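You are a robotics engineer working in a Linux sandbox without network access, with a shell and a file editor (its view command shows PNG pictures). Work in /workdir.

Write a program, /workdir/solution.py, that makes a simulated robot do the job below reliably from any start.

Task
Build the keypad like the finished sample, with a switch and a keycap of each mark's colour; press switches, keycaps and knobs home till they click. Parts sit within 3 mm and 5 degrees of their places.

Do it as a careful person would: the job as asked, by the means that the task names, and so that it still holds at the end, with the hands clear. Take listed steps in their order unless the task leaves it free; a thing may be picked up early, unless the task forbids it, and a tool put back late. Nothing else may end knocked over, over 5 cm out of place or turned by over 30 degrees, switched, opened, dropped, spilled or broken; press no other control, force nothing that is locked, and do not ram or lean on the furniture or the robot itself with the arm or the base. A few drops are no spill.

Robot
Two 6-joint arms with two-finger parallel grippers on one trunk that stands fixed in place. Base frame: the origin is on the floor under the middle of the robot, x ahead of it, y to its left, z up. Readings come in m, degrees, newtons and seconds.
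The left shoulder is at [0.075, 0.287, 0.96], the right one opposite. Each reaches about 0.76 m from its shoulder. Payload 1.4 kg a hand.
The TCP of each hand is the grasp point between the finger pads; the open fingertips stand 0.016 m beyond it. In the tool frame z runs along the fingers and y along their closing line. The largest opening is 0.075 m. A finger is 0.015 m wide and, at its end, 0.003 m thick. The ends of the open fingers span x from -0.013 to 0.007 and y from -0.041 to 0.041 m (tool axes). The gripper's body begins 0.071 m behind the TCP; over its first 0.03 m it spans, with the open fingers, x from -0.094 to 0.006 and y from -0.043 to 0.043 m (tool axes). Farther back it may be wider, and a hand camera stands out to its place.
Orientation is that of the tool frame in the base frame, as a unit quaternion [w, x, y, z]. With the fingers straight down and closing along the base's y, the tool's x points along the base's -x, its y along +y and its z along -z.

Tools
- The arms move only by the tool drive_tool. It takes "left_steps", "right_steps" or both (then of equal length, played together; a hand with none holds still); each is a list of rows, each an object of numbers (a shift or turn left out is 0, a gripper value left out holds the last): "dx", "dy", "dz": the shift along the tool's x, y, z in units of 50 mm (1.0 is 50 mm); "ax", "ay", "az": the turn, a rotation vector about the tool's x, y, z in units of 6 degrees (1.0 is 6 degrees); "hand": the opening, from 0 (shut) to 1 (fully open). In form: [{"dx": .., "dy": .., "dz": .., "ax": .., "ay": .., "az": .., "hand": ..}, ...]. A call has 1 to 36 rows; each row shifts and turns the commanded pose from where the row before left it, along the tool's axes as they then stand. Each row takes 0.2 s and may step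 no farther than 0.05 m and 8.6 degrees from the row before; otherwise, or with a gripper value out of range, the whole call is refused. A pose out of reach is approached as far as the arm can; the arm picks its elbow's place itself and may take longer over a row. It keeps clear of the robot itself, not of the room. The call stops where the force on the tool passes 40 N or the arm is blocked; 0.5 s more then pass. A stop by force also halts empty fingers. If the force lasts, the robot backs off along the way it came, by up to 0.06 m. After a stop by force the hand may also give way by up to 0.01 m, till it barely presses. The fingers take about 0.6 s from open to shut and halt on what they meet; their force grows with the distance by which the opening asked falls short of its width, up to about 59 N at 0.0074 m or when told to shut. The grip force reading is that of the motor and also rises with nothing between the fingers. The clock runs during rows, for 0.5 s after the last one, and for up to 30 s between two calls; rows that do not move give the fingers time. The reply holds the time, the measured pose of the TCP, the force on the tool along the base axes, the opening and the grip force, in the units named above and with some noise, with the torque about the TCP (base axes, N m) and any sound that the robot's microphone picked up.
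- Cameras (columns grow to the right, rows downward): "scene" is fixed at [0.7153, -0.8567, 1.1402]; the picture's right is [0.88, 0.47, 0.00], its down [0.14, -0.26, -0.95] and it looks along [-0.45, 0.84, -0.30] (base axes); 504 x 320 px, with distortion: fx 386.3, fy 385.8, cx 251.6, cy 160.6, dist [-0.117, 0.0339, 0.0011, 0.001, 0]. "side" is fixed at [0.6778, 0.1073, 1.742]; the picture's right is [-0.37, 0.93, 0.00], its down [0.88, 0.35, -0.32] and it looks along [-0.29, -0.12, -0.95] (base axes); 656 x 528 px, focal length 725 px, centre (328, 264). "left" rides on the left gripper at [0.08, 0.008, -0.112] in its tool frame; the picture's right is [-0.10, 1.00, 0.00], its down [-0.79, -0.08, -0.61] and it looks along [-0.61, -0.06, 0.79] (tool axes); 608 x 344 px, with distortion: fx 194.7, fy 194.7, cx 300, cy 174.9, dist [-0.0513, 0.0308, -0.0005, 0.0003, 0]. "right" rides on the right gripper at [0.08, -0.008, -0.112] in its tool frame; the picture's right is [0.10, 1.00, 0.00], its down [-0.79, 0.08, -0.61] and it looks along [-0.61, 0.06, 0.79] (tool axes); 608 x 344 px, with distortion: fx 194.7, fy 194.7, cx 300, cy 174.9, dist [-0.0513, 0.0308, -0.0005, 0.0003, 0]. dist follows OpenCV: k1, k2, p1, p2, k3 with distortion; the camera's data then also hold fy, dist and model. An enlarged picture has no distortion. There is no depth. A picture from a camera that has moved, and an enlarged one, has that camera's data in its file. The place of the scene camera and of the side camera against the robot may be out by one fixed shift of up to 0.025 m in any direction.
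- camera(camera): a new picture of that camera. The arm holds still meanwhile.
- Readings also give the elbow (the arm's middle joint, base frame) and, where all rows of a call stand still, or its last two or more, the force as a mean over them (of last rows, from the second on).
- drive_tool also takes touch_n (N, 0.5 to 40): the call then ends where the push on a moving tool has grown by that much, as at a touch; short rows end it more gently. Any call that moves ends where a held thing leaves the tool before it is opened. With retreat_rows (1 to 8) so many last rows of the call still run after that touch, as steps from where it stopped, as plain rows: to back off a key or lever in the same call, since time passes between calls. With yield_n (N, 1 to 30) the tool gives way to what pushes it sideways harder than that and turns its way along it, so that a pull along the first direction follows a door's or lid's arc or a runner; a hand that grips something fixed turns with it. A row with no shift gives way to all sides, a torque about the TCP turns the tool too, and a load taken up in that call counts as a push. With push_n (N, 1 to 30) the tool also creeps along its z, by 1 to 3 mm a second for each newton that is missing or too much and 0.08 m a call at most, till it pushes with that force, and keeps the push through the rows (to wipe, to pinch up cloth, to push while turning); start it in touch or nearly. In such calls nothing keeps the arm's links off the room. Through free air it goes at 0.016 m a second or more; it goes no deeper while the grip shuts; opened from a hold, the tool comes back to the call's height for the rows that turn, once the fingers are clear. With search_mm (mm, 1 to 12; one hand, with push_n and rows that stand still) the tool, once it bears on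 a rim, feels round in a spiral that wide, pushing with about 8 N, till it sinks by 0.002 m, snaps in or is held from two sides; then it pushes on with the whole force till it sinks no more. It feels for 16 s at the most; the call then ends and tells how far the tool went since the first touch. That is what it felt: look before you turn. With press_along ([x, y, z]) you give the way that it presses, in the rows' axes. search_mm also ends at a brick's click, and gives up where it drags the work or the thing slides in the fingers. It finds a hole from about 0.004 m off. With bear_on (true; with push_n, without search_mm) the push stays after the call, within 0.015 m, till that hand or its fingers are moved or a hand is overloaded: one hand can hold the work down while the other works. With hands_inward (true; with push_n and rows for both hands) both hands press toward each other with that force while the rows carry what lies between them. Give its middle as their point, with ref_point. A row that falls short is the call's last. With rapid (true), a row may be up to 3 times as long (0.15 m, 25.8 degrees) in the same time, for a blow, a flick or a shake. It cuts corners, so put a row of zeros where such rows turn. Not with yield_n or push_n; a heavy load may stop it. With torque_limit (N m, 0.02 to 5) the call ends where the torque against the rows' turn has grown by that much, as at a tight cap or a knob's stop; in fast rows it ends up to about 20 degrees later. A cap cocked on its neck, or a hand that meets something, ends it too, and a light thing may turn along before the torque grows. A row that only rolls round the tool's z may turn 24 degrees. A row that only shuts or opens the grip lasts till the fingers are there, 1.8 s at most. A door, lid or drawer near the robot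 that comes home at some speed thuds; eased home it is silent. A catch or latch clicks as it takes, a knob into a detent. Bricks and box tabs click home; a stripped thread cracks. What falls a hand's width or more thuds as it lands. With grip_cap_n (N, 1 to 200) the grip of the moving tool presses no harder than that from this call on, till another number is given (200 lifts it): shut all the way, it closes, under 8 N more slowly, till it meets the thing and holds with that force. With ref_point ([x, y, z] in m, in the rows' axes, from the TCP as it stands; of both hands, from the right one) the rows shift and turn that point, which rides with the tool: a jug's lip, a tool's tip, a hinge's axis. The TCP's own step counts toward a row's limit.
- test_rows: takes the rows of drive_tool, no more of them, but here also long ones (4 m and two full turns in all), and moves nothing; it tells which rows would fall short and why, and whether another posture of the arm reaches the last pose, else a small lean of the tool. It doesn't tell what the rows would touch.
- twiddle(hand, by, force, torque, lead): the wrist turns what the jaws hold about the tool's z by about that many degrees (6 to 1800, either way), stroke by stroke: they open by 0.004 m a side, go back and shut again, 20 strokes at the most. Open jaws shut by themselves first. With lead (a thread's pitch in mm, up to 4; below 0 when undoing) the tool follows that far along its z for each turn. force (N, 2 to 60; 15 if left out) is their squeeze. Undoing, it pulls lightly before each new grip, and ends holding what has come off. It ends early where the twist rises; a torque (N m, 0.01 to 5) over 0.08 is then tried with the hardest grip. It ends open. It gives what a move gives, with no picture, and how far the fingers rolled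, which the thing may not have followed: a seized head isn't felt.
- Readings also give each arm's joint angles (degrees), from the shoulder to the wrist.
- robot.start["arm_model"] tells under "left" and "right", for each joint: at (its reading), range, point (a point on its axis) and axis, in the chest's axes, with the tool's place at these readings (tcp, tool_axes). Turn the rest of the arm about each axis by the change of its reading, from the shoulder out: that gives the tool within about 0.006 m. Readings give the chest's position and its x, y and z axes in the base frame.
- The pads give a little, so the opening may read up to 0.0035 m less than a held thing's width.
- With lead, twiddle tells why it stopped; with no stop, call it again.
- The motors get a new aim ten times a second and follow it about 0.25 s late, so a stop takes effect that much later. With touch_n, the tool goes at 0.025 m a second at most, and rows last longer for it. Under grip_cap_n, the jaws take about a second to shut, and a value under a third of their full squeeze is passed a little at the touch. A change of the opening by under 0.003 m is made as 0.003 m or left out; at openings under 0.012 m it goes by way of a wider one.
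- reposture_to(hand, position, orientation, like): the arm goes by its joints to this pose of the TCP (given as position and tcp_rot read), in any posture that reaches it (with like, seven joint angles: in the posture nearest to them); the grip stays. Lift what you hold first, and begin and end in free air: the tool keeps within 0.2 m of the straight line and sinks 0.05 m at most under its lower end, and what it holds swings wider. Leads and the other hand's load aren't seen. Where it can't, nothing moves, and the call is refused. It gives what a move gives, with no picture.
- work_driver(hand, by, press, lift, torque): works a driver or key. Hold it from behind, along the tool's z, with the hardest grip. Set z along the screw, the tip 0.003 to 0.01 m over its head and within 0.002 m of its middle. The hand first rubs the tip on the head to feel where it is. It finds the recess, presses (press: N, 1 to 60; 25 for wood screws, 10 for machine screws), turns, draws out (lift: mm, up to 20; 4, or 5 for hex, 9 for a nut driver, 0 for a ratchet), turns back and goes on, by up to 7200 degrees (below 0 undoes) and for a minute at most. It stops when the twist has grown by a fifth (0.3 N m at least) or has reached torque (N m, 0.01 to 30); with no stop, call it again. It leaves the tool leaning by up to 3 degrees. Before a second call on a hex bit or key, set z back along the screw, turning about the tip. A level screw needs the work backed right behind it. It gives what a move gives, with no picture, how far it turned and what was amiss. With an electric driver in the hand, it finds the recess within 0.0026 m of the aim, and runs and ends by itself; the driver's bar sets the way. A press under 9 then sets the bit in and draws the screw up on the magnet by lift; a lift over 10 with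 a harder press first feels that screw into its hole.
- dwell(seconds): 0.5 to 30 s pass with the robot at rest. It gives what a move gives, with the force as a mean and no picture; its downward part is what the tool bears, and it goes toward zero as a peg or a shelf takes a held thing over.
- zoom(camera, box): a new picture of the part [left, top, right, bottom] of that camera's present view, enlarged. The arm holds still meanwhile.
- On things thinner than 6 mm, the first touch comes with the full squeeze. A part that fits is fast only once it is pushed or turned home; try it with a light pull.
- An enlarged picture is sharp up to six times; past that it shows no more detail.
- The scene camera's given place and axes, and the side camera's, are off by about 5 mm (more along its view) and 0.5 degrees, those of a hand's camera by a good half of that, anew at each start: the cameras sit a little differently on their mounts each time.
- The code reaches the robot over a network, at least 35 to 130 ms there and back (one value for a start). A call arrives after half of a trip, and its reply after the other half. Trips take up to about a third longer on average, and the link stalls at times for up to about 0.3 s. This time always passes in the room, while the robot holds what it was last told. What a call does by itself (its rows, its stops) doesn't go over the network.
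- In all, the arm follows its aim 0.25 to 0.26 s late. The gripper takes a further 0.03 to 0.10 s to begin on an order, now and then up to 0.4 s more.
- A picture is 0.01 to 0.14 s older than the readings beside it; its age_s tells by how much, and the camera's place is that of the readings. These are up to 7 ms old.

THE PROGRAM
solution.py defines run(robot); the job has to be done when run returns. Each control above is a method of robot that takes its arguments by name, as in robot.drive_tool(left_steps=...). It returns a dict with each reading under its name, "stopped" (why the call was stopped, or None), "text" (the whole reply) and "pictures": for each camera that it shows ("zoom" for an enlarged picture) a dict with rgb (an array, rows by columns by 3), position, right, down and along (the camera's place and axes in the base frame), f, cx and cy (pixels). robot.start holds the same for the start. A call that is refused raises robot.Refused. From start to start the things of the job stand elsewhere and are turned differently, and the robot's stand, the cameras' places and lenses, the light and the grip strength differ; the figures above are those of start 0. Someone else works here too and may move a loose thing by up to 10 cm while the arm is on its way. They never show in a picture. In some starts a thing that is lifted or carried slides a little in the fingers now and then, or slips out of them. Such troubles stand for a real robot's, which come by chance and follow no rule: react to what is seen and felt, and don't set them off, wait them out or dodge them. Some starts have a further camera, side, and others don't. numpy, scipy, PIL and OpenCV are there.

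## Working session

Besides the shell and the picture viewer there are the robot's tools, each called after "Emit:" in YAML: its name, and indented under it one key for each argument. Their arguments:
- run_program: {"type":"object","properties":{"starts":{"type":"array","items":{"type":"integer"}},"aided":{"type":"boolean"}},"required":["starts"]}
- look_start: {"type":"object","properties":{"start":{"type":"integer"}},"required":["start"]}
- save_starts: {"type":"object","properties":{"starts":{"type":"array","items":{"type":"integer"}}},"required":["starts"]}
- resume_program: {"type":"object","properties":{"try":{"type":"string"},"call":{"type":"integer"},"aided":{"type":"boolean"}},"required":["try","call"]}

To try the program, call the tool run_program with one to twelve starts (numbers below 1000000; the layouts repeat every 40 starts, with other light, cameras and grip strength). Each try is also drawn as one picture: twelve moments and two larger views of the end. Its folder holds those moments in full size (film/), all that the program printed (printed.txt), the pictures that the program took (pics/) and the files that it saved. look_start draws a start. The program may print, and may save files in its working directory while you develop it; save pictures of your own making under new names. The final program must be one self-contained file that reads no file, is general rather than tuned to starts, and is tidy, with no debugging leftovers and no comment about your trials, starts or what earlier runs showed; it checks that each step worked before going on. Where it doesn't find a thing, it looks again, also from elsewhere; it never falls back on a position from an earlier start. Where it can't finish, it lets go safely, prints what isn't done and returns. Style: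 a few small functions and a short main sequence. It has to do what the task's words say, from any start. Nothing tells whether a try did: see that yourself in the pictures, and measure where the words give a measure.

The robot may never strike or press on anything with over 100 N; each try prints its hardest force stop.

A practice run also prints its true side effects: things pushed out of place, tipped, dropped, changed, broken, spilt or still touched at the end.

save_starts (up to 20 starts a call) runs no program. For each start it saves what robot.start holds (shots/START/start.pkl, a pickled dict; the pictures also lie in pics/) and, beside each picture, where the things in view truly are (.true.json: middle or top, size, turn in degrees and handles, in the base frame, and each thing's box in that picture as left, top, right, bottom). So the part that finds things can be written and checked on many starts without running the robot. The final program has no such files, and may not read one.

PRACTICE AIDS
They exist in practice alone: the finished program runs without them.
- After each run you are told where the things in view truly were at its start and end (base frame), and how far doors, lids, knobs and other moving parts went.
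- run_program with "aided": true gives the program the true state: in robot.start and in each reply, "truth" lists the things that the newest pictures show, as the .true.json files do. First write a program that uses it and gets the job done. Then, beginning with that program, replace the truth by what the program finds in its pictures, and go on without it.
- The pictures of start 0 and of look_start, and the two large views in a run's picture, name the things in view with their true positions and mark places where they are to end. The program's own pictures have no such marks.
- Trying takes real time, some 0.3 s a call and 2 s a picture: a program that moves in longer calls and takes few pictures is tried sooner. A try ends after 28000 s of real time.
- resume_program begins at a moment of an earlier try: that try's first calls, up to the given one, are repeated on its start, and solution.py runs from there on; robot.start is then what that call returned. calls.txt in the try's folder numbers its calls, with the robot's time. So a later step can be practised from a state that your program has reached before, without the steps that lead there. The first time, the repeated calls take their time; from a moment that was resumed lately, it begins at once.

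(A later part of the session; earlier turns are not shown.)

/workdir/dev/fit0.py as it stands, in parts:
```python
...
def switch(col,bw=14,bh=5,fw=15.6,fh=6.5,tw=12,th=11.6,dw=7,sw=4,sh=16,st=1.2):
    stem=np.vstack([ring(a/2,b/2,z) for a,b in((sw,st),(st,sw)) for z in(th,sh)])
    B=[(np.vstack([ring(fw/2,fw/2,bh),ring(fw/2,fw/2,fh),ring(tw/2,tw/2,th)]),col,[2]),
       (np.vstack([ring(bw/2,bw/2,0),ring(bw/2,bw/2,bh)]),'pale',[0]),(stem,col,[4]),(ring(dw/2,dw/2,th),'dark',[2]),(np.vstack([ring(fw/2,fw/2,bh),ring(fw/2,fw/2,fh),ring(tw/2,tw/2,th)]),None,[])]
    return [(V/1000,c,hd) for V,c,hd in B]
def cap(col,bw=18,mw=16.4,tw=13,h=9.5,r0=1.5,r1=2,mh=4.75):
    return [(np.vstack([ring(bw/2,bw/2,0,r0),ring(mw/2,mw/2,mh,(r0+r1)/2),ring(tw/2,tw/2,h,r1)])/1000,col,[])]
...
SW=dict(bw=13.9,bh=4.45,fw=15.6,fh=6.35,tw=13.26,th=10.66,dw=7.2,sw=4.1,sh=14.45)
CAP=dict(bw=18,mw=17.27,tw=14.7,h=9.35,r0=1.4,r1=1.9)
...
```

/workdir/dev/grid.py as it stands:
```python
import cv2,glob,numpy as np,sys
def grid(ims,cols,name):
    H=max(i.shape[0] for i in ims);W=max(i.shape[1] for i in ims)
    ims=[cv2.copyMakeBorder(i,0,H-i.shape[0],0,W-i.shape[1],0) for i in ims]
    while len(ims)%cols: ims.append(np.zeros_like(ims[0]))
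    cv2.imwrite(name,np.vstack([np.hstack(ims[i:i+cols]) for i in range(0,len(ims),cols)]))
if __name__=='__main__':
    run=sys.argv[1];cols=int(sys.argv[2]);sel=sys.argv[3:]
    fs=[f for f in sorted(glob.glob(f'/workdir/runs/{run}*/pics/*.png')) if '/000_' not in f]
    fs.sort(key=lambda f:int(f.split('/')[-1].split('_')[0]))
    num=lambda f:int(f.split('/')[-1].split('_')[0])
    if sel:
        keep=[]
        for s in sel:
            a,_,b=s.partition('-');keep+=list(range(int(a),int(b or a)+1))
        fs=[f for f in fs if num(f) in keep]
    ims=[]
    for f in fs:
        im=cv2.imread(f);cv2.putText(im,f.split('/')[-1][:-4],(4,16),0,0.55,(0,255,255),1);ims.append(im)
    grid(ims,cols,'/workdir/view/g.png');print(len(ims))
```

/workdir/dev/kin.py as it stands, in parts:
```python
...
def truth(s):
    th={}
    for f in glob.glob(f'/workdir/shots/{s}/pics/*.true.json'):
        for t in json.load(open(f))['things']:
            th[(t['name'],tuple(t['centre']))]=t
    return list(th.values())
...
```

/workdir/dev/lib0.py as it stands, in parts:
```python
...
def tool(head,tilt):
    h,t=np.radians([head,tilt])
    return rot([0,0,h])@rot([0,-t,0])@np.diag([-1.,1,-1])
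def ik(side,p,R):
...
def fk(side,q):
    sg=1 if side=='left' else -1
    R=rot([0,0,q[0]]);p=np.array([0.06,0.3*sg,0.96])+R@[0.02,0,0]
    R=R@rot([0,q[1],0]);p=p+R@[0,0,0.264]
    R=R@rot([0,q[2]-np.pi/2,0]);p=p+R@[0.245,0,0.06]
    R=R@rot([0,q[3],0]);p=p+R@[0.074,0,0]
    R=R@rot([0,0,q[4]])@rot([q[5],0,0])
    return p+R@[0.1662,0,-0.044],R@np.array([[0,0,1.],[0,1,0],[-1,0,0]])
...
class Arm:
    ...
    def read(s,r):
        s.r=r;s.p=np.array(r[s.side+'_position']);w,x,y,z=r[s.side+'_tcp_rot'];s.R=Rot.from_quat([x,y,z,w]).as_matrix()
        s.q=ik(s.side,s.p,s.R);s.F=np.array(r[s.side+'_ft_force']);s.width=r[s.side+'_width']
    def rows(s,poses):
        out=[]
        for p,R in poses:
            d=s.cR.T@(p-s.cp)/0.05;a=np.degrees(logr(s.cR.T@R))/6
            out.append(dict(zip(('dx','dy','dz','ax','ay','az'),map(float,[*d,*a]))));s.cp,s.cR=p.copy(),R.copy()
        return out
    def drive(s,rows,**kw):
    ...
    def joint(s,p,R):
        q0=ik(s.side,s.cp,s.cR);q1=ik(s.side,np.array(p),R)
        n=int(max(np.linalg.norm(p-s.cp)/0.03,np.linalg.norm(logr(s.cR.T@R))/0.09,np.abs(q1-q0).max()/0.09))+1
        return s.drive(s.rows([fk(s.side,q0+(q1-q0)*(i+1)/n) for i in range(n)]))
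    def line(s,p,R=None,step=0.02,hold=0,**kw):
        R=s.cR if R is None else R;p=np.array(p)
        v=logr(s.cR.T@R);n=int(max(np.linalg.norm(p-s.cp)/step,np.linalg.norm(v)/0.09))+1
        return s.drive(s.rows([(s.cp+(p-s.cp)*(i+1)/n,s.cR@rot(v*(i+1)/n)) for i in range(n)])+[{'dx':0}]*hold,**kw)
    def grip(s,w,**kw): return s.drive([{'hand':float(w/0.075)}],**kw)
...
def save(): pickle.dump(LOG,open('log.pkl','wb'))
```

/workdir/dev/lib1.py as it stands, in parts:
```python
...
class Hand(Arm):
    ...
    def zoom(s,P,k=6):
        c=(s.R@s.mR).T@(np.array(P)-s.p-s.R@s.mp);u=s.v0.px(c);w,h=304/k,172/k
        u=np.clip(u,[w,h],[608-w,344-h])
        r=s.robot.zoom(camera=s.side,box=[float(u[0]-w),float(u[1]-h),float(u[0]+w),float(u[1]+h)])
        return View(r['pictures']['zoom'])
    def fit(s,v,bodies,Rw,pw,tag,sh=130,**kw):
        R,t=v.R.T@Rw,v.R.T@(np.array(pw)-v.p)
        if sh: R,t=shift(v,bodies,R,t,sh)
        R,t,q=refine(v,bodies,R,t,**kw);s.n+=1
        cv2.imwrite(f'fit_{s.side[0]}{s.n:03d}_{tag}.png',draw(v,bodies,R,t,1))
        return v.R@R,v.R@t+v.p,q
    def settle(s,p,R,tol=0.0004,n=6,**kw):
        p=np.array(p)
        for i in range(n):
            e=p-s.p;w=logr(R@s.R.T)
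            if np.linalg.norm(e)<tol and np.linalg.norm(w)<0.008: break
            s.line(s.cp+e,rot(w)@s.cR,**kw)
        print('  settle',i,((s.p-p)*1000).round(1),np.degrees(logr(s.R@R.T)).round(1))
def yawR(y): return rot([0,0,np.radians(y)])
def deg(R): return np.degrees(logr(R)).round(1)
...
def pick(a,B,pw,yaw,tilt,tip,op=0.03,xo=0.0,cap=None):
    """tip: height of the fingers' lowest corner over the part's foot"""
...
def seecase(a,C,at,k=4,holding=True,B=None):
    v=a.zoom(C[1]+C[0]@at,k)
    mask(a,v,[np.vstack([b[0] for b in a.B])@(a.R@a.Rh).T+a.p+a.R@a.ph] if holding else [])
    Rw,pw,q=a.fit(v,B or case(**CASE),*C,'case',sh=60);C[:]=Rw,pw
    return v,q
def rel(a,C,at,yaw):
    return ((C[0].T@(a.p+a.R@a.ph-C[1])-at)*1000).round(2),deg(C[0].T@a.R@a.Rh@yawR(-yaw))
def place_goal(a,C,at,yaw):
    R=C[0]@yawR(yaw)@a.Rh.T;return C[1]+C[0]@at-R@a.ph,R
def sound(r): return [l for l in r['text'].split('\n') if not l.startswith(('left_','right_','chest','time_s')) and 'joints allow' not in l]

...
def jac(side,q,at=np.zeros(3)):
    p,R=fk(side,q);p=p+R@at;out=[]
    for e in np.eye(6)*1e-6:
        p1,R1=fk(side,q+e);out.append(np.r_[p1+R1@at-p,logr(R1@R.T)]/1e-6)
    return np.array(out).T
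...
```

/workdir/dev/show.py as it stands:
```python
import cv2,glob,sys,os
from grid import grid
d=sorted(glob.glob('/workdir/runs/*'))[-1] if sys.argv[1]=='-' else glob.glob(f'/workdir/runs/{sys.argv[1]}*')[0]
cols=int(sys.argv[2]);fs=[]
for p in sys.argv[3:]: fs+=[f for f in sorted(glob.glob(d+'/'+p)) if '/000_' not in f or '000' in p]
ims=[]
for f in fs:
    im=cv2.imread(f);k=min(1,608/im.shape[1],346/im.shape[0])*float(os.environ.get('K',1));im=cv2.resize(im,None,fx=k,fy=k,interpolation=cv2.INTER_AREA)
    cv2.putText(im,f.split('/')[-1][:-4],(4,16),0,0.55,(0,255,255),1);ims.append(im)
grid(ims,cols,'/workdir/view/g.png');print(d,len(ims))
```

View /workdir/view/g.png

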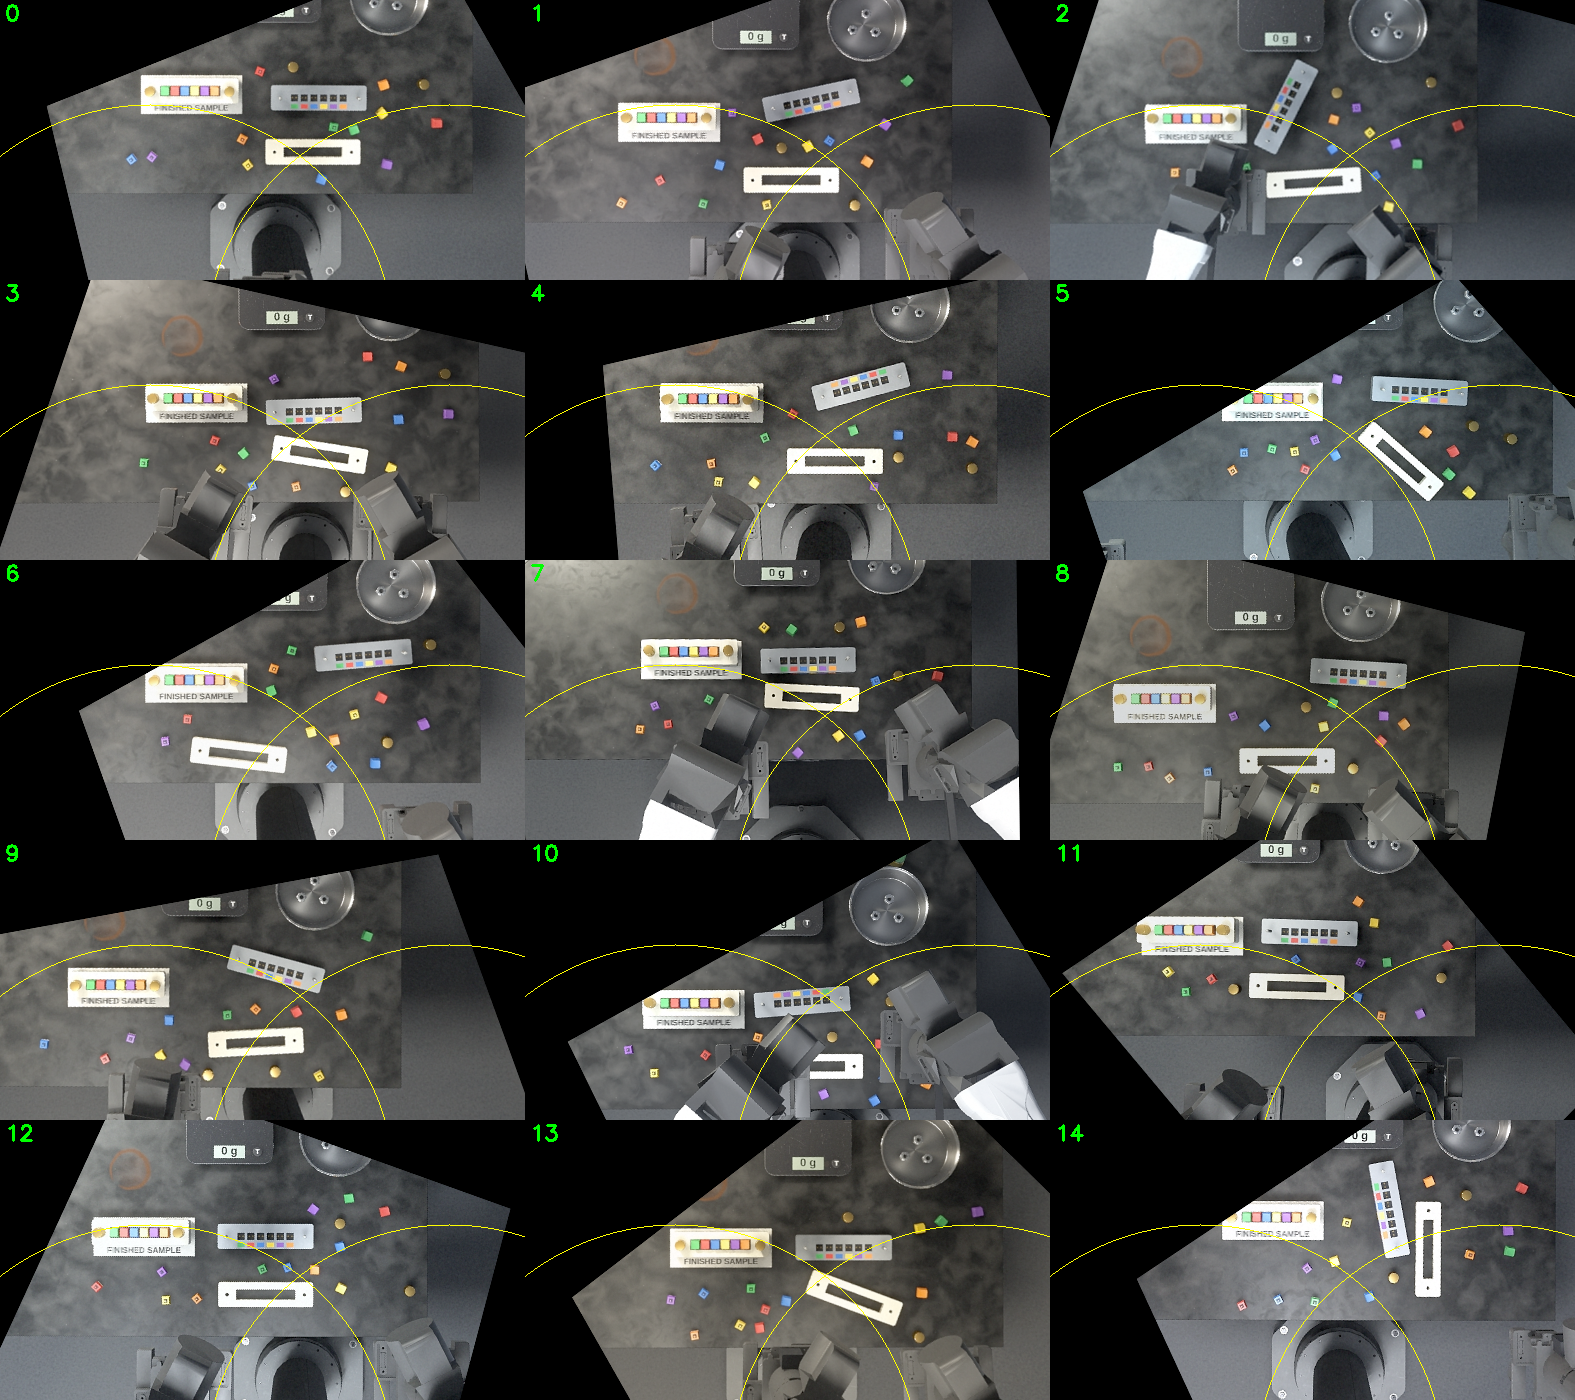

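```bash
cd /workdir/dev; cat > reach2.py <<'E'
from lib0 import *
from kin import truth
def ok(q,m=3): 
    if q is None: return False
    q=np.degrees(q);return q[2]>30 and abs(q[3])<88-m and abs(q[5])<118-m and abs(q[4])<84 and q[1]<114
def mint(side,pts,head,dzs=(0,0.025)):
    for t in range(0,66,2):
        R=tool(head,t)
        if all(ok(ik(side,np.array(p)+[0,0,dz]-R@[0.003,0,0.016],R)) for p in pts for dz in dzs): return t
    return 99
def best(pts,heads,sides=('left','right')): return min(mint(s,pts,h) for s in sides for h in heads)
W=[]
for s in range(40):
    T=truth(s);o=f'{s:2d} '
    c=[t for t in T if t['name']=='keypad case'][0];b=[t for t in T if t['name']=='keypad bezel'][0]
    ax=lambda c:np.array([np.cos(np.radians(c['yaw'])),np.sin(np.radians(c['yaw'])),0])
    p=np.array(c['centre'][:2]+[0.77]);u=ax(c);y=c['yaw']
    o+=f"case {p[:2]} {y:5.0f} along {max(best([p+u*k],(y+90,y-90)) for k in (-.048,-.01,.01,.048))} across {max(best([p+u*k],(y,y+180)) for k in (-.048,0,.048))} any {max(best([p+u*k],(y,y+90,y-90,y+180)) for k in (-.048,-.01,.01,.048))} post {[best([p+u*k+[0,0,.02]],range(-90,91,15)) for k in (-.076,.076)]} bezplace {min(best([p+u*k+[0,0,.01]],(y,y+180)) for k in(-.04,0,.04))}"
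    p=np.array(b['centre'][:2]+[0.752]);u=ax(b);y=b['yaw']
    o+=f" bezpick {best([p],(y,y+180))} parts "
    w=sorted(best([t['centre'][:2]+[0.755]],range(-90,91,15) if 'knob' in t['name'] else t['yaw']+np.arange(4)*90) for t in T if 'keypad' not in t['name'])
    print(o,w[-4:]);W+=w
print(np.histogram(W,range(0,70,5)))
E
python3 reach2.py
```

```text
 0 case [ 0.563 -0.04 ]   -90 along 26 across 40 any 26 post [22, 16] bezplace 28 bezpick 0 parts  [12, 16, 28, 36]
 1 case [0.562 0.032]   -78 along 26 across 38 any 26 post [0, 24] bezplace 20 bezpick 0 parts  [0, 0, 0, 20]
 2 case [0.551 0.13 ]   153 along 48 across 22 any 22 post [28, 0] bezplace 2 bezpick 0 parts  [14, 18, 22, 24]
 3 case [ 0.502 -0.021]   -89 along 12 across 12 any 12 post [0, 0] bezplace 0 bezpick 0 parts  [0, 14, 20, 22]
 4 case [ 0.551 -0.08 ]   105 along 18 across 50 any 18 post [14, 20] bezplace 32 bezpick 0 parts  [0, 0, 0, 0]
 5 case [ 0.54  -0.128]   -93 along 14 across 0 any 0 post [18, 0] bezplace 0 bezpick 0 parts  [0, 0, 0, 22]
 6 case [ 0.574 -0.115]   -85 along 20 across 99 any 20 post [22, 14] bezplace 44 bezpick 0 parts  [4, 14, 16, 26]
 7 case [0.564 0.029]   -89 along 26 across 40 any 26 post [16, 22] bezplace 30 bezpick 8 parts  [30, 32, 34, 34]
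 8 case [ 0.526 -0.019]   -94 along 18 across 22 any 18 post [0, 0] bezplace 12 bezpick 0 parts  [0, 0, 0, 0]
 9 case [0.508 0.051]  -105 along 12 across 0 any 0 post [0, 0] bezplace 0 bezpick 0 parts  [0, 0, 0, 16]
10 case [0.431 0.046]    94 along 0 across 0 any 0 post [0, 0] bezplace 0 bezpick 0 parts  [0, 0, 0, 0]
11 case [0.575 0.075]   -92 along 26 across 46 any 26 post [16, 28] bezplace 36 bezpick 0 parts  [2, 14, 28, 42]
12 case [0.52 0.07]   -90 along 16 across 18 any 16 post [0, 18] bezplace 0 bezpick 0 parts  [0, 12, 22, 26]
13 case [ 0.52 -0.03]   -90 along 16 across 18 any 16 post [0, 0] bezplace 0 bezpick 0 parts  [0, 0, 8, 24]
14 case [ 0.592 -0.068]  -170 along 99 across 34 any 34 post [42, 0] bezplace 16 bezpick 0 parts  [20, 24, 24, 28]
15 case [ 0.57 -0.08]   -90 along 24 across 40 any 24 post [26, 14] bezplace 26 bezpick 0 parts  [0, 0, 0, 36]
16 case [0.47 0.02]   -90 along 6 across 2 any 4 post [0, 0] bezplace 0 bezpick 0 parts  [0, 0, 0, 18]
17 case [0.509 0.145]   -94 along 4 across 0 any 0 post [0, 0] bezplace 0 bezpick 0 parts  [0, 18, 18, 32]
18 case [ 0.534 -0.113]  -100 along 16 across 16 any 16 post [20, 0] bezplace 0 bezpick 0 parts  [0, 0, 0, 14]
19 case [0.52 0.12]   -90 along 10 across 0 any 0 post [0, 0] bezplace 0 bezpick 0 parts  [0, 0, 0, 18]
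20 case [0.573 0.05 ]   -88 along 30 across 44 any 30 post [16, 26] bezplace 30 bezpick 0 parts  [0, 16, 18, 40]
21 case [ 0.47 -0.03]   -90 along 4 across 2 any 2 post [0, 0] bezplace 0 bezpick 0 parts  [0, 0, 0, 14]
22 case [ 0.535 -0.008]   126 along 20 across 32 any 20 post [22, 0] bezplace 14 bezpick 0 parts  [0, 0, 16, 24]
23 case [0.534 0.088]    90 along 16 across 0 any 0 post [20, 0] bezplace 0 bezpick 0 parts  [0, 22, 30, 32]
24 case [0.518 0.057]   -89 along 16 across 20 any 16 post [0, 16] bezplace 0 bezpick 0 parts  [0, 0, 0, 0]
25 case [0.571 0.062]    81 along 24 across 54 any 24 post [24, 18] bezplace 38 bezpick 0 parts  [0, 0, 0, 16]
26 case [ 0.47 -0.03]   -90 along 4 across 2 any 2 post [0, 0] bezplace 0 bezpick 0 parts  [0, 0, 14, 18]
27 case [0.494 0.188]  -167 along 0 across 4 any 0 post [0, 0] bezplace 0 bezpick 0 parts  [0, 0, 0, 16]
28 case [ 0.522 -0.058]   -86 along 16 across 0 any 0 post [16, 0] bezplace 0 bezpick 0 parts  [0, 0, 0, 0]
29 case [0.499 0.076]   -92 along 10 across 8 any 8 post [0, 0] bezplace 0 bezpick 0 parts  [4, 16, 20, 24]
30 case [0.371 0.091]   -90 along 0 across 0 any 0 post [0, 0] bezplace 0 bezpick 0 parts  [0, 0, 0, 0]
31 case [ 0.616 -0.015]   -77 along 36 across 62 any 36 post [28, 32] bezplace 44 bezpick 0 parts  [18, 20, 22, 28]
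32 case [0.42 0.02]   -90 along 0 across 0 any 0 post [0, 0] bezplace 0 bezpick 0 parts  [0, 0, 0, 0]
33 case [0.542 0.035]   -85 along 22 across 32 any 22 post [0, 20] bezplace 16 bezpick 0 parts  [28, 32, 32, 36]
34 case [0.486 0.072]   -89 along 8 across 6 any 6 post [0, 0] bezplace 0 bezpick 0 parts  [0, 0, 0, 16]
35 case [ 0.509 -0.173]  -101 along 4 across 0 any 0 post [0, 0] bezplace 0 bezpick 0 parts  [0, 0, 0, 0]
36 case [0.468 0.051]    84 along 6 across 2 any 2 post [0, 0] bezplace 0 bezpick 0 parts  [0, 0, 0, 0]
37 case [ 0.52 -0.03]   -90 along 16 across 18 any 16 post [0, 0] bezplace 0 bezpick 0 parts  [0, 4, 12, 24]
38 case [ 0.465 -0.094]   -85 along 0 across 0 any 0 post [0, 0] bezplace 0 bezpick 0 parts  [0, 0, 0, 14]
39 case [0.561 0.081]   -89 along 22 across 34 any 22 post [0, 26] bezplace 0 bezpick 0 parts  [4, 22, 30, 32]
(array([488,   1,  12,  17,  19,   7,  11,   3,   2,   0,   0,   0,   0]), array([ 0,  5, 10, 15, 20, 25, 30, 35, 40, 45, 50, 55, 60, 65]))
```

```bash
cd /workdir; cat > dev/e10.py <<'E'
import sys; sys.path.insert(0,'/workdir/dev')
from lib1 import *
up=np.array([0,0,1.])
def approach(a,C,at,yaw,hs=(0.02,0.006,0.003)):
    a.line(a.cp+[0,0,0.02])
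    a.joint(*place_goal(a,C,at+0.04*up,yaw))
    for h in hs:
        a.settle(*place_goal(a,C,at+h*up,yaw),tol=0.001 if h>0.005 else 0.0005,hold=2)
        v,q=seecase(a,C,at);print(h,rel(a,C,at,yaw))
def down(a,C,at,n=5,step=0.0025):
    for i in range(n):
        e=rel(a,C,at,90)[0]/1000;e[2]=0
        a.line(a.cp-[0,0,step]-C[0]@e*0.8,hold=2);v,q=seecase(a,C,at)
        print(i,*rel(a,C,at,90),((a.p-a.cp)*1000).round(1),a.r.get('left_mean force'),sound(a.r))
def lies(a,C,at,B,sh=0):
    v,q=seecase(a,C,at,holding=False);Rw,pw,q=a.fit(v,B,C[0]@yawR(90),C[1]+C[0]@at,'lies',sh=sh);print('lies',((C[0].T@(pw-C[1])-at)*1000).round(2),deg(C[0].T@Rw@yawR(-90)),q)
def jab(a,q0,F,tip,n=6,hold=3):
    dq=jac(a.side,q0,tip)[:3].T@np.array(F,float)/K;qa=ik(a.side,a.cp,a.cR)
    P=[fk(a.side,qa+(q0+dq-qa)*(i+1)/n) for i in range(n)]
    print('gap',np.linalg.norm(P[-1][0]-a.p).round(3),end=' ')
    return a.drive(a.rows(P+[P[-1]]*hold+P[-2::-1]+[fk(a.side,qa)]))
def poke(a,C,at,fs,B,foot):
    tip=np.array([0.0062,0,0.0156])+a.off;R=a.R.copy();a.grip(0)
    goal=lambda h:(C[1]+C[0]@(at+h*up)-R@tip,R)
    for h in(0.012,0.003):
        a.settle(*goal(h),tol=0.0007);seecase(a,C,at,holding=False)
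    a.settle(*goal(0.003),tol=0.0007)
    for i in range(4):
        a.line(a.cp-0.003*up,hold=2);seecase(a,C,at,holding=False);print('tip',((C[0].T@(a.p+a.R@tip-C[1])-at)*1000).round(1),a.r.get('left_mean force'))
    q0=a.q.copy()
    for f in fs:
        r=jab(a,q0,-f*up,tip);seecase(a,C,at,holding=False);print(f,'tip',((C[0].T@(a.p+a.R@tip-C[1])-at)*1000).round(1),sound(r))
        if r.get('heard') or r['stopped']: break
    a.line(a.cp+0.035*up);lies(a,C,foot,B,10)
def look(a,P,head,tilt,d,k):
    R=tool(head,tilt);v=np.array([-0.45,0,0.89]);p=np.array(P)-R@(a.mp+v*d)
    a.joint(p,R);a.line(p,hold=2);a.zoom(P,k);print('look',P,a.p)
def run(robot):
    a=Hand(robot,'left');P=robot.start['pictures'];a.off=np.array([-0.0029,0.0035,-0.0003])
    a.grip(0.075)
    for Pw,h,t,d,k in(([0.53,0.36,0.78],0,20,0.23,4),([0.53,0.27,0.78],0,25,0.23,4),([0.53,0.27,0.78],-60,15,0.23,4),([0.53,0.31,0.78],0,-12,0.25,2.5),([0.52,0.12,0.77],0,25,0.23,4),([0.52,0.12,0.77],-70,20,0.23,4),([0.405,0.12,0.755],0,20,0.22,4),([0.405,0.12,0.755],0,-15,0.22,4)):
        look(a,Pw,h,t,d,k)
    pick(a,switch('green',**SW),[0.455,0.076,0.75],-64,17,0.0075,op=0.025)
    C=[yawR(-90),np.array([0.52,0.07,0.75])];at=np.array([-2.5*0.01905,0,0.014])
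    approach(a,C,at,90)
    down(a,C,at,4)
    a.grip(0.021);a.line(a.cp+[0,0,0.03]);lies(a,C,at-0.003*up,a.B)
    poke(a,C,at+0.0076*up,(8,12,15,18,21,25,30,35),a.B,at-0.00445*up)
    a.line(a.cp+[0,0,0.02])
    pick(a,cap('orange',**CAP),[0.453,-0.027,0.75],-1,20,0.006)
    at=at+up*0.0062
    approach(a,C,at,90,(0.02,0.01,0.004,0.003))
    a.grip(0.022);a.line(a.cp+[0,0,0.03]);lies(a,C,at,a.B,20)
    poke(a,C,at+0.0094*up,(5,8,12,15,18,21,25,30,35),a.B,at)
    save()
E
cp dev/e10.py solution.py
```

```text
(no output)
```

Emit:
run_program:
  starts: [12]

```text
start 12: the program crashed; ended at 12 s after 10 calls; force stops 0; side effects: none; picture: runs/014_start12/film.png
truly, at the start (base frame, m): keypad case middle [0.52, 0.07, 0.768], turned -90.0 degrees; keypad bezel middle [0.405, 0.07, 0.754], turned -90.0 degrees; green key switch middle [0.455, 0.076, 0.758], turned -64.0 degrees; green keycap middle [0.594, -0.094, 0.755], turned -81.0 degrees; red key switch middle [0.42, 0.402, 0.758], turned -45.0 degrees; red keycap middle [0.569, -0.165, 0.755], turned -166.0 degrees; blue key switch middle [0.458, 0.026, 0.758], turned 21.0 degrees; blue keycap middle [0.499, -0.077, 0.755], turned 17.0 degrees; yellow key switch middle [0.394, 0.266, 0.758], turned -176.0 degrees; yellow keycap middle [0.417, -0.079, 0.755], turned 64.0 degrees; purple key switch middle [0.45, 0.273, 0.758], turned -144.0 degrees; purple keycap middle [0.573, -0.024, 0.755], turned -126.0 degrees; orange key switch middle [0.397, 0.204, 0.758], turned -49.0 degrees; orange keycap middle [0.453, -0.027, 0.755], turned -1.0 degrees; brass knob middle [0.545, -0.075, 0.758], turned -105.0 degrees; brass knob middle [0.413, -0.211, 0.758], turned -152.0 degrees
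truly, at the end (base frame, m): keypad case middle [0.52, 0.07, 0.768], turned -90.0 degrees; keypad bezel middle [0.405, 0.07, 0.754], turned -90.0 degrees; green key switch middle [0.455, 0.076, 0.758], turned -64.0 degrees; green keycap middle [0.594, -0.094, 0.755], turned -81.0 degrees; red key switch middle [0.42, 0.402, 0.758], turned -45.0 degrees; red keycap middle [0.569, -0.165, 0.755], turned -166.0 degrees; blue key switch middle [0.458, 0.026, 0.758], turned 21.0 degrees; blue keycap middle [0.499, -0.077, 0.755], turned 17.0 degrees; yellow key switch middle [0.394, 0.266, 0.758], turned -176.0 degrees; yellow keycap middle [0.417, -0.079, 0.755], turned 64.0 degrees; purple key switch middle [0.45, 0.273, 0.758], turned -144.0 degrees; purple keycap middle [0.573, -0.024, 0.755], turned -126.0 degrees; orange key switch middle [0.397, 0.204, 0.758], turned -49.0 degrees; orange keycap middle [0.453, -0.027, 0.755], turned -1.0 degrees; brass knob middle [0.545, -0.075, 0.758], turned -105.0 degrees; brass knob middle [0.413, -0.211, 0.758], turned -152.0 degrees
look [0.53, 0.36, 0.78] [0.476  0.353  0.8629]
look [0.53, 0.27, 0.78] [0.4686 0.2626 0.8526]
look [0.53, 0.27, 0.78] [0.5003 0.3072 0.8665]
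Traceback (most recent call last):
  File "solution.py", line 42, in run
    look(a,Pw,h,t,d,k)
    ~~~~^^^^^^^^^^^^^^
  File "solution.py", line 37, in look
    a.joint(p,R);a.line(p,hold=2);a.zoom(P,k);print('look',P,a.p)
    ~~~~~~~^^^^^
  File "/workdir/dev/lib0.py", line 55, in joint
    n=int(max(np.linalg.norm(p-s.cp)/0.03,np.linalg.norm(logr(s.cR.T@R))/0.09,np.abs(q1-q0).max()/0.09))+1
                                                                                     ~~^~~
TypeError: unsupported operand type(s) for -: 'NoneType' and 'float'
```

```bash
cd /workdir; cut -c1-200 runs/014_start12/printed.txt | grep -v 'settle' | head -42
```

```text
look [0.53, 0.36, 0.78] [0.476  0.353  0.8629]
look [0.53, 0.27, 0.78] [0.4686 0.2626 0.8526]
look [0.53, 0.27, 0.78] [0.5003 0.3072 0.8665]
Traceback (most recent call last):
  File "solution.py", line 42, in run
    look(a,Pw,h,t,d,k)
    ~~~~^^^^^^^^^^^^^^
  File "solution.py", line 37, in look
    a.joint(p,R);a.line(p,hold=2);a.zoom(P,k);print('look',P,a.p)
    ~~~~~~~^^^^^
  File "/workdir/dev/lib0.py", line 55, in joint
    n=int(max(np.linalg.norm(p-s.cp)/0.03,np.linalg.norm(logr(s.cR.T@R))/0.09,np.abs(q1-q0).max()/0.09))+1
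                                                                                     ~~^~~
TypeError: unsupported operand type(s) for -: 'NoneType' and 'float'
```

```bash
cd /workdir; python3 - <<'E'
s=open('dev/e10.py').read()
s=s.replace("    a.joint(p,R);a.line(p,hold=2);a.zoom","    q=ik(a.side,p,R)\n    if q is None or abs(q[3])>1.53: print('skip',P);return\n    a.joint(p,R);a.line(p,hold=2);a.zoom")
s=s.replace("([0.53,0.31,0.78],0,-12,0.25,2.5)","([0.53,0.31,0.78],0,3,0.25,2.5)")
s=s.replace("([0.405,0.12,0.755],0,-15,0.22,4)","([0.405,0.12,0.755],0,-8,0.22,4)")
open('dev/e10.py','w').write(s)
E
cp dev/e10.py solution.py
```

```text
(no output)
```

Emit:
run_program:
  starts: [12]

```text
start 12: the program ran to its end; ended at 239 s after 209 calls; force stops 0; side effects: none; picture: runs/015_start12/film.png
truly, at the start (base frame, m): keypad case middle [0.52, 0.07, 0.768], turned -90.0 degrees; keypad bezel middle [0.405, 0.07, 0.754], turned -90.0 degrees; green key switch middle [0.455, 0.076, 0.758], turned -64.0 degrees; green keycap middle [0.594, -0.094, 0.755], turned -81.0 degrees; red key switch middle [0.42, 0.402, 0.758], turned -45.0 degrees; red keycap middle [0.569, -0.165, 0.755], turned -166.0 degrees; blue key switch middle [0.458, 0.026, 0.758], turned 21.0 degrees; blue keycap middle [0.499, -0.077, 0.755], turned 17.0 degrees; yellow key switch middle [0.394, 0.266, 0.758], turned -176.0 degrees; yellow keycap middle [0.417, -0.079, 0.755], turned 64.0 degrees; purple key switch middle [0.45, 0.273, 0.758], turned -144.0 degrees; purple keycap middle [0.573, -0.024, 0.755], turned -126.0 degrees; orange key switch middle [0.397, 0.204, 0.758], turned -49.0 degrees; orange keycap middle [0.453, -0.027, 0.755],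 turned -1.0 degrees; brass knob middle [0.545, -0.075, 0.758], turned -105.0 degrees; brass knob middle [0.413, -0.211, 0.758], turned -152.0 degrees
truly, at the end (base frame, m): keypad case middle [0.52, 0.07, 0.768], turned -90.0 degrees; keypad bezel middle [0.405, 0.07, 0.754], turned -90.0 degrees; green key switch middle [0.539, 0.117, 0.774], turned 4.0 degrees; green keycap middle [0.594, -0.094, 0.755], turned -81.0 degrees; red key switch middle [0.42, 0.402, 0.758], turned -45.0 degrees; red keycap middle [0.569, -0.165, 0.755], turned -166.0 degrees; blue key switch middle [0.458, 0.026, 0.758], turned 21.0 degrees; blue keycap middle [0.499, -0.077, 0.755], turned 17.0 degrees; yellow key switch middle [0.394, 0.266, 0.758], turned -176.0 degrees; yellow keycap middle [0.417, -0.079, 0.755], turned 64.0 degrees; purple key switch middle [0.45, 0.273, 0.758], turned -144.0 degrees; purple keycap middle [0.573, -0.024, 0.755], turned -126.0 degrees; orange key switch middle [0.397, 0.204, 0.758], turned -49.0 degrees; orange keycap middle [0.517, 0.119, 0.772], turned 121.0 degrees; brass knob middle [0.545, -0.075, 0.758], turned -105.0 degrees; brass knob middle [0.413, -0.211, 0.758], turned -152.0 degrees
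gap 0.053 12 tip [1.  0.8 6.6] []
gap 0.066 15 tip [1.8 1.  6.5] []
gap 0.079 18 tip [0.6 1.1 6.7] []
gap 0.092 21 tip [0.5 1.  6.4] []
gap 0.109 25 tip [0.7 1.1 6.6] []
gap 0.13 30 tip [0.9 1.6 6.7] []
gap 0.152 STOPPED stopped in row 8 (left hand): the arm was blocked (hand on something outside); the commanded pose is now the measured one
35 tip [1.3 1.9 6.8] ['stops so far: 1', 'stopped in row 8 (left hand): the arm was blocked (hand on something outside); the commanded pose is now the measured one']
lies [0.71 2.73 3.49] [ 0.5  0.3 -0. ] (27, 0.63)
  settle 3 [-0.1 -0.3  0.7] [-0.2 -0.2  0. ]
part [-2.  -2.6  0.1] [ 0.4555 -0.0295  0.7541] (161, 0.86)
  settle 2 [0.5 0.4 0. ] [ 0.2 -0.1  0.1]
part [-1.8 -2.4  0.3] [ 0.4558 -0.0293  0.7539] (167, 0.88)
  settle 5 [-0.7  1.3 -1.7] [0.  0.5 0. ]
grip 0.0164 51.2
  held moved [-1.4  1.2  0.5] [ 2.  -1.1 -1.3] (169, 0.66)
held [-2.3 -1.4  0.5] [-1.1  4.3 21.7]
  settle 1 [-0.4  0.3  0.4] [-0.1  0.3 -0.2]
0.02 (array([ 1.61, -1.33, 20.18]), array([-0.3,  0.1, -0.4]))
  settle 5 [-0.1  0.2  1.2] [0.2 0.3 0. ]
0.01 (array([-0.24, -0.03, 11.26]), array([-0.3,  0.1,  0. ]))
  settle 5 [ 0.5 -0.8  0.8] [ 0.2  0.1 -0.1]
0.004 (array([0.14, 0.88, 5.47]), array([-0.1,  0.1, -0. ]))
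  settle 5 [ 1.5 -0.   1.6] [-0.1 -0.3  0. ]
0.003 (array([0.23, 1.78, 5.22]), array([ 0.4, -0. ,  0. ]))
lies [-1.93  4.48 -3.88] [-1.6  3.6 -1.6] (46, 0.13)
  settle 5 [-0.3  0.1 -1.4] [-0.   0.2  0. ]
  settle 2 [0.1 0.2 0.4] [0. 0. 0.]
  settle 1 [0.4 0.3 0.4] [ 0.  -0.1 -0.1]
tip [-0.3  0.6  3.5] [-1.29, 1.59, 1.89]
tip [0.9 2.2 3.1] [-3.72, 2.01, 1.53]
tip [2.8 5.5 1.7] [3.26, -1.38, 2.25]
tip [4.  7.4 0.7] [-1.65, 1.02, 2.7]
gap 0.024 5 tip [ 12.3   0.4 -13.4] ['stops so far: 1']
gap 0.027 8 tip [ 12.4  -2.7 -13.6] ['stops so far: 1']
gap 0.043 12 tip [ 12.2  -3.2 -13.6] ['stops so far: 1']
gap 0.057 15 tip [ 12.   -3.7 -13.3] ['stops so far: 1']
gap 0.071 18 tip [ 12.2  -3.4 -13.4] ['stops so far: 1']
gap 0.085 21 tip [ 11.9  -3.5 -13.8] ['stops so far: 1']
gap 0.103 25 tip [ 12.3  -3.3 -13.7] ['stops so far: 1']
gap 0.126 30 tip [ 12.1  -3.9 -13.1] ['stops so far: 1']
gap 0.148 STOPPED stopped in row 9 (left hand): the arm was blocked (hand on something outside); the commanded pose is now the measured one
35 tip [ 12.5  -3.7 -13.9] ['stops so far: 2', 'stopped in row 9 (left hand): the arm was blocked (hand on something outside); the commanded pose is now the measured one']
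lies [ -1.16 -14.3   11.6 ] [-1.   4.4  3.9] (44, 0.64)
```

```bash
cd /workdir; cut -c1-200 runs/015_start12/printed.txt | grep -v 'settle' | head -42
```

```text
look [0.53, 0.36, 0.78] [0.4759 0.3526 0.8617]
look [0.53, 0.27, 0.78] [0.4687 0.263  0.8525]
look [0.53, 0.27, 0.78] [0.5005 0.3076 0.8655]
look [0.53, 0.31, 0.78] [0.492  0.3025 0.8918]
look [0.52, 0.12, 0.77] [0.459  0.1124 0.8419]
look [0.52, 0.12, 0.77] [0.4936 0.1688 0.8523]
look [0.405, 0.12, 0.755] [0.3582 0.1135 0.826 ]
look [0.405, 0.12, 0.755] [0.3973 0.1134 0.8424]
part [ -1.3  -1.5 -63.2] [0.4592 0.0719 0.7537] (229, 1.0)
part [ -1.2  -1.5 -63.3] [0.4586 0.0713 0.7535] (235, 0.99)
grip 0.014 51.0
  held moved [ 8.9  0.4 -2.1] [-1.  -2.9 -0.5] (78, 0.77)
held [ 1.  -2.8  0.6] [10.7  3.7 21.1]
0.02 (array([ 0.57, -3.14, 16.11]), array([-1.1,  1.1, -1.5]))
0.006 (array([-0.16,  1.81,  8.36]), array([ 0.1, -0. ,  0. ]))
0.003 (array([-0.91, -1.09,  2.36]), array([-0.1,  0.2, -0. ]))
0 [0.18 1.56 4.31] [ 0.2  0.1 -0. ] [1.  0.7 2.2] [-7.33, 2.85, 0.25] []
1 [-0.39  0.32  1.59] [ 0.   0.1 -0. ] [1.1 0.7 2.5] [3.93, -1.61, -0.08] []
2 [-0.15  0.78  1.38] [ 0.2  0.1 -0. ] [1.6 1.  4.5] [2.92, -0.93, 1.43] []
3 [0.13 0.85 1.25] [ 0.3 -0.  -0.1] [2.3 0.9 6.7] [4.84, -1.78, 3.14] []
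lies [0.43 0.15 1.97] [-1.4  1.2  1.1] (22, 0.91)
tip [0.6 0.7 6.6] [1.08, -0.06, 14.25]
tip [0.7 1.  6.6] [0.02, 0.02, 14.8]
tip [0.8 1.  6.6] [-0.13, 0.06, 15.55]
tip [0.6 1.1 6.9] [0.03, -0.26, 16.57]
gap 0.036 8 tip [0.7 0.9 6.4] []
gap 0.053 12 tip [1.  0.8 6.6] []
gap 0.066 15 tip [1.8 1.  6.5] []
gap 0.079 18 tip [0.6 1.1 6.7] []
gap 0.092 21 tip [0.5 1.  6.4] []
gap 0.109 25 tip [0.7 1.1 6.6] []
gap 0.13 30 tip [0.9 1.6 6.7] []
gap 0.152 STOPPED stopped in row 8 (left hand): the arm was blocked (hand on something outside); the commanded pose is now the measured one
35 tip [1.3 1.9 6.8] ['stops so far: 1', 'stopped in row 8 (left hand): the arm was blocked (hand on something outside); the commanded pose is now the measured one']
lies [0.71 2.73 3.49] [ 0.5  0.3 -0. ] (27, 0.63)
part [-2.  -2.6  0.1] [ 0.4555 -0.0295  0.7541] (161, 0.86)
part [-1.8 -2.4  0.3] [ 0.4558 -0.0293  0.7539] (167, 0.88)
grip 0.0164 51.2
  held moved [-1.4  1.2  0.5] [ 2.  -1.1 -1.3] (169, 0.66)
held [-2.3 -1.4  0.5] [-1.1  4.3 21.7]
0.02 (array([ 1.61, -1.33, 20.18]), array([-0.3,  0.1, -0.4]))
0.01 (array([-0.24, -0.03, 11.26]), array([-0.3,  0.1,  0. ]))
```

```bash
cd /workdir/runs/015_start12; ls pics | grep zoom.png | head -12; python3 ../../dev/show.py - 2 $(ls pics/*zoom.png | head -8) 'fit_l003*' 'fit_l002*'
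```

```text
004_zoom.png
008_zoom.png
012_zoom.png
015_zoom.png
019_zoom.png
023_zoom.png
027_zoom.png
030_zoom.png
039_zoom.png
047_zoom.png
054_zoom.png
060_zoom.png
/workdir/runs/015_start12 10
```

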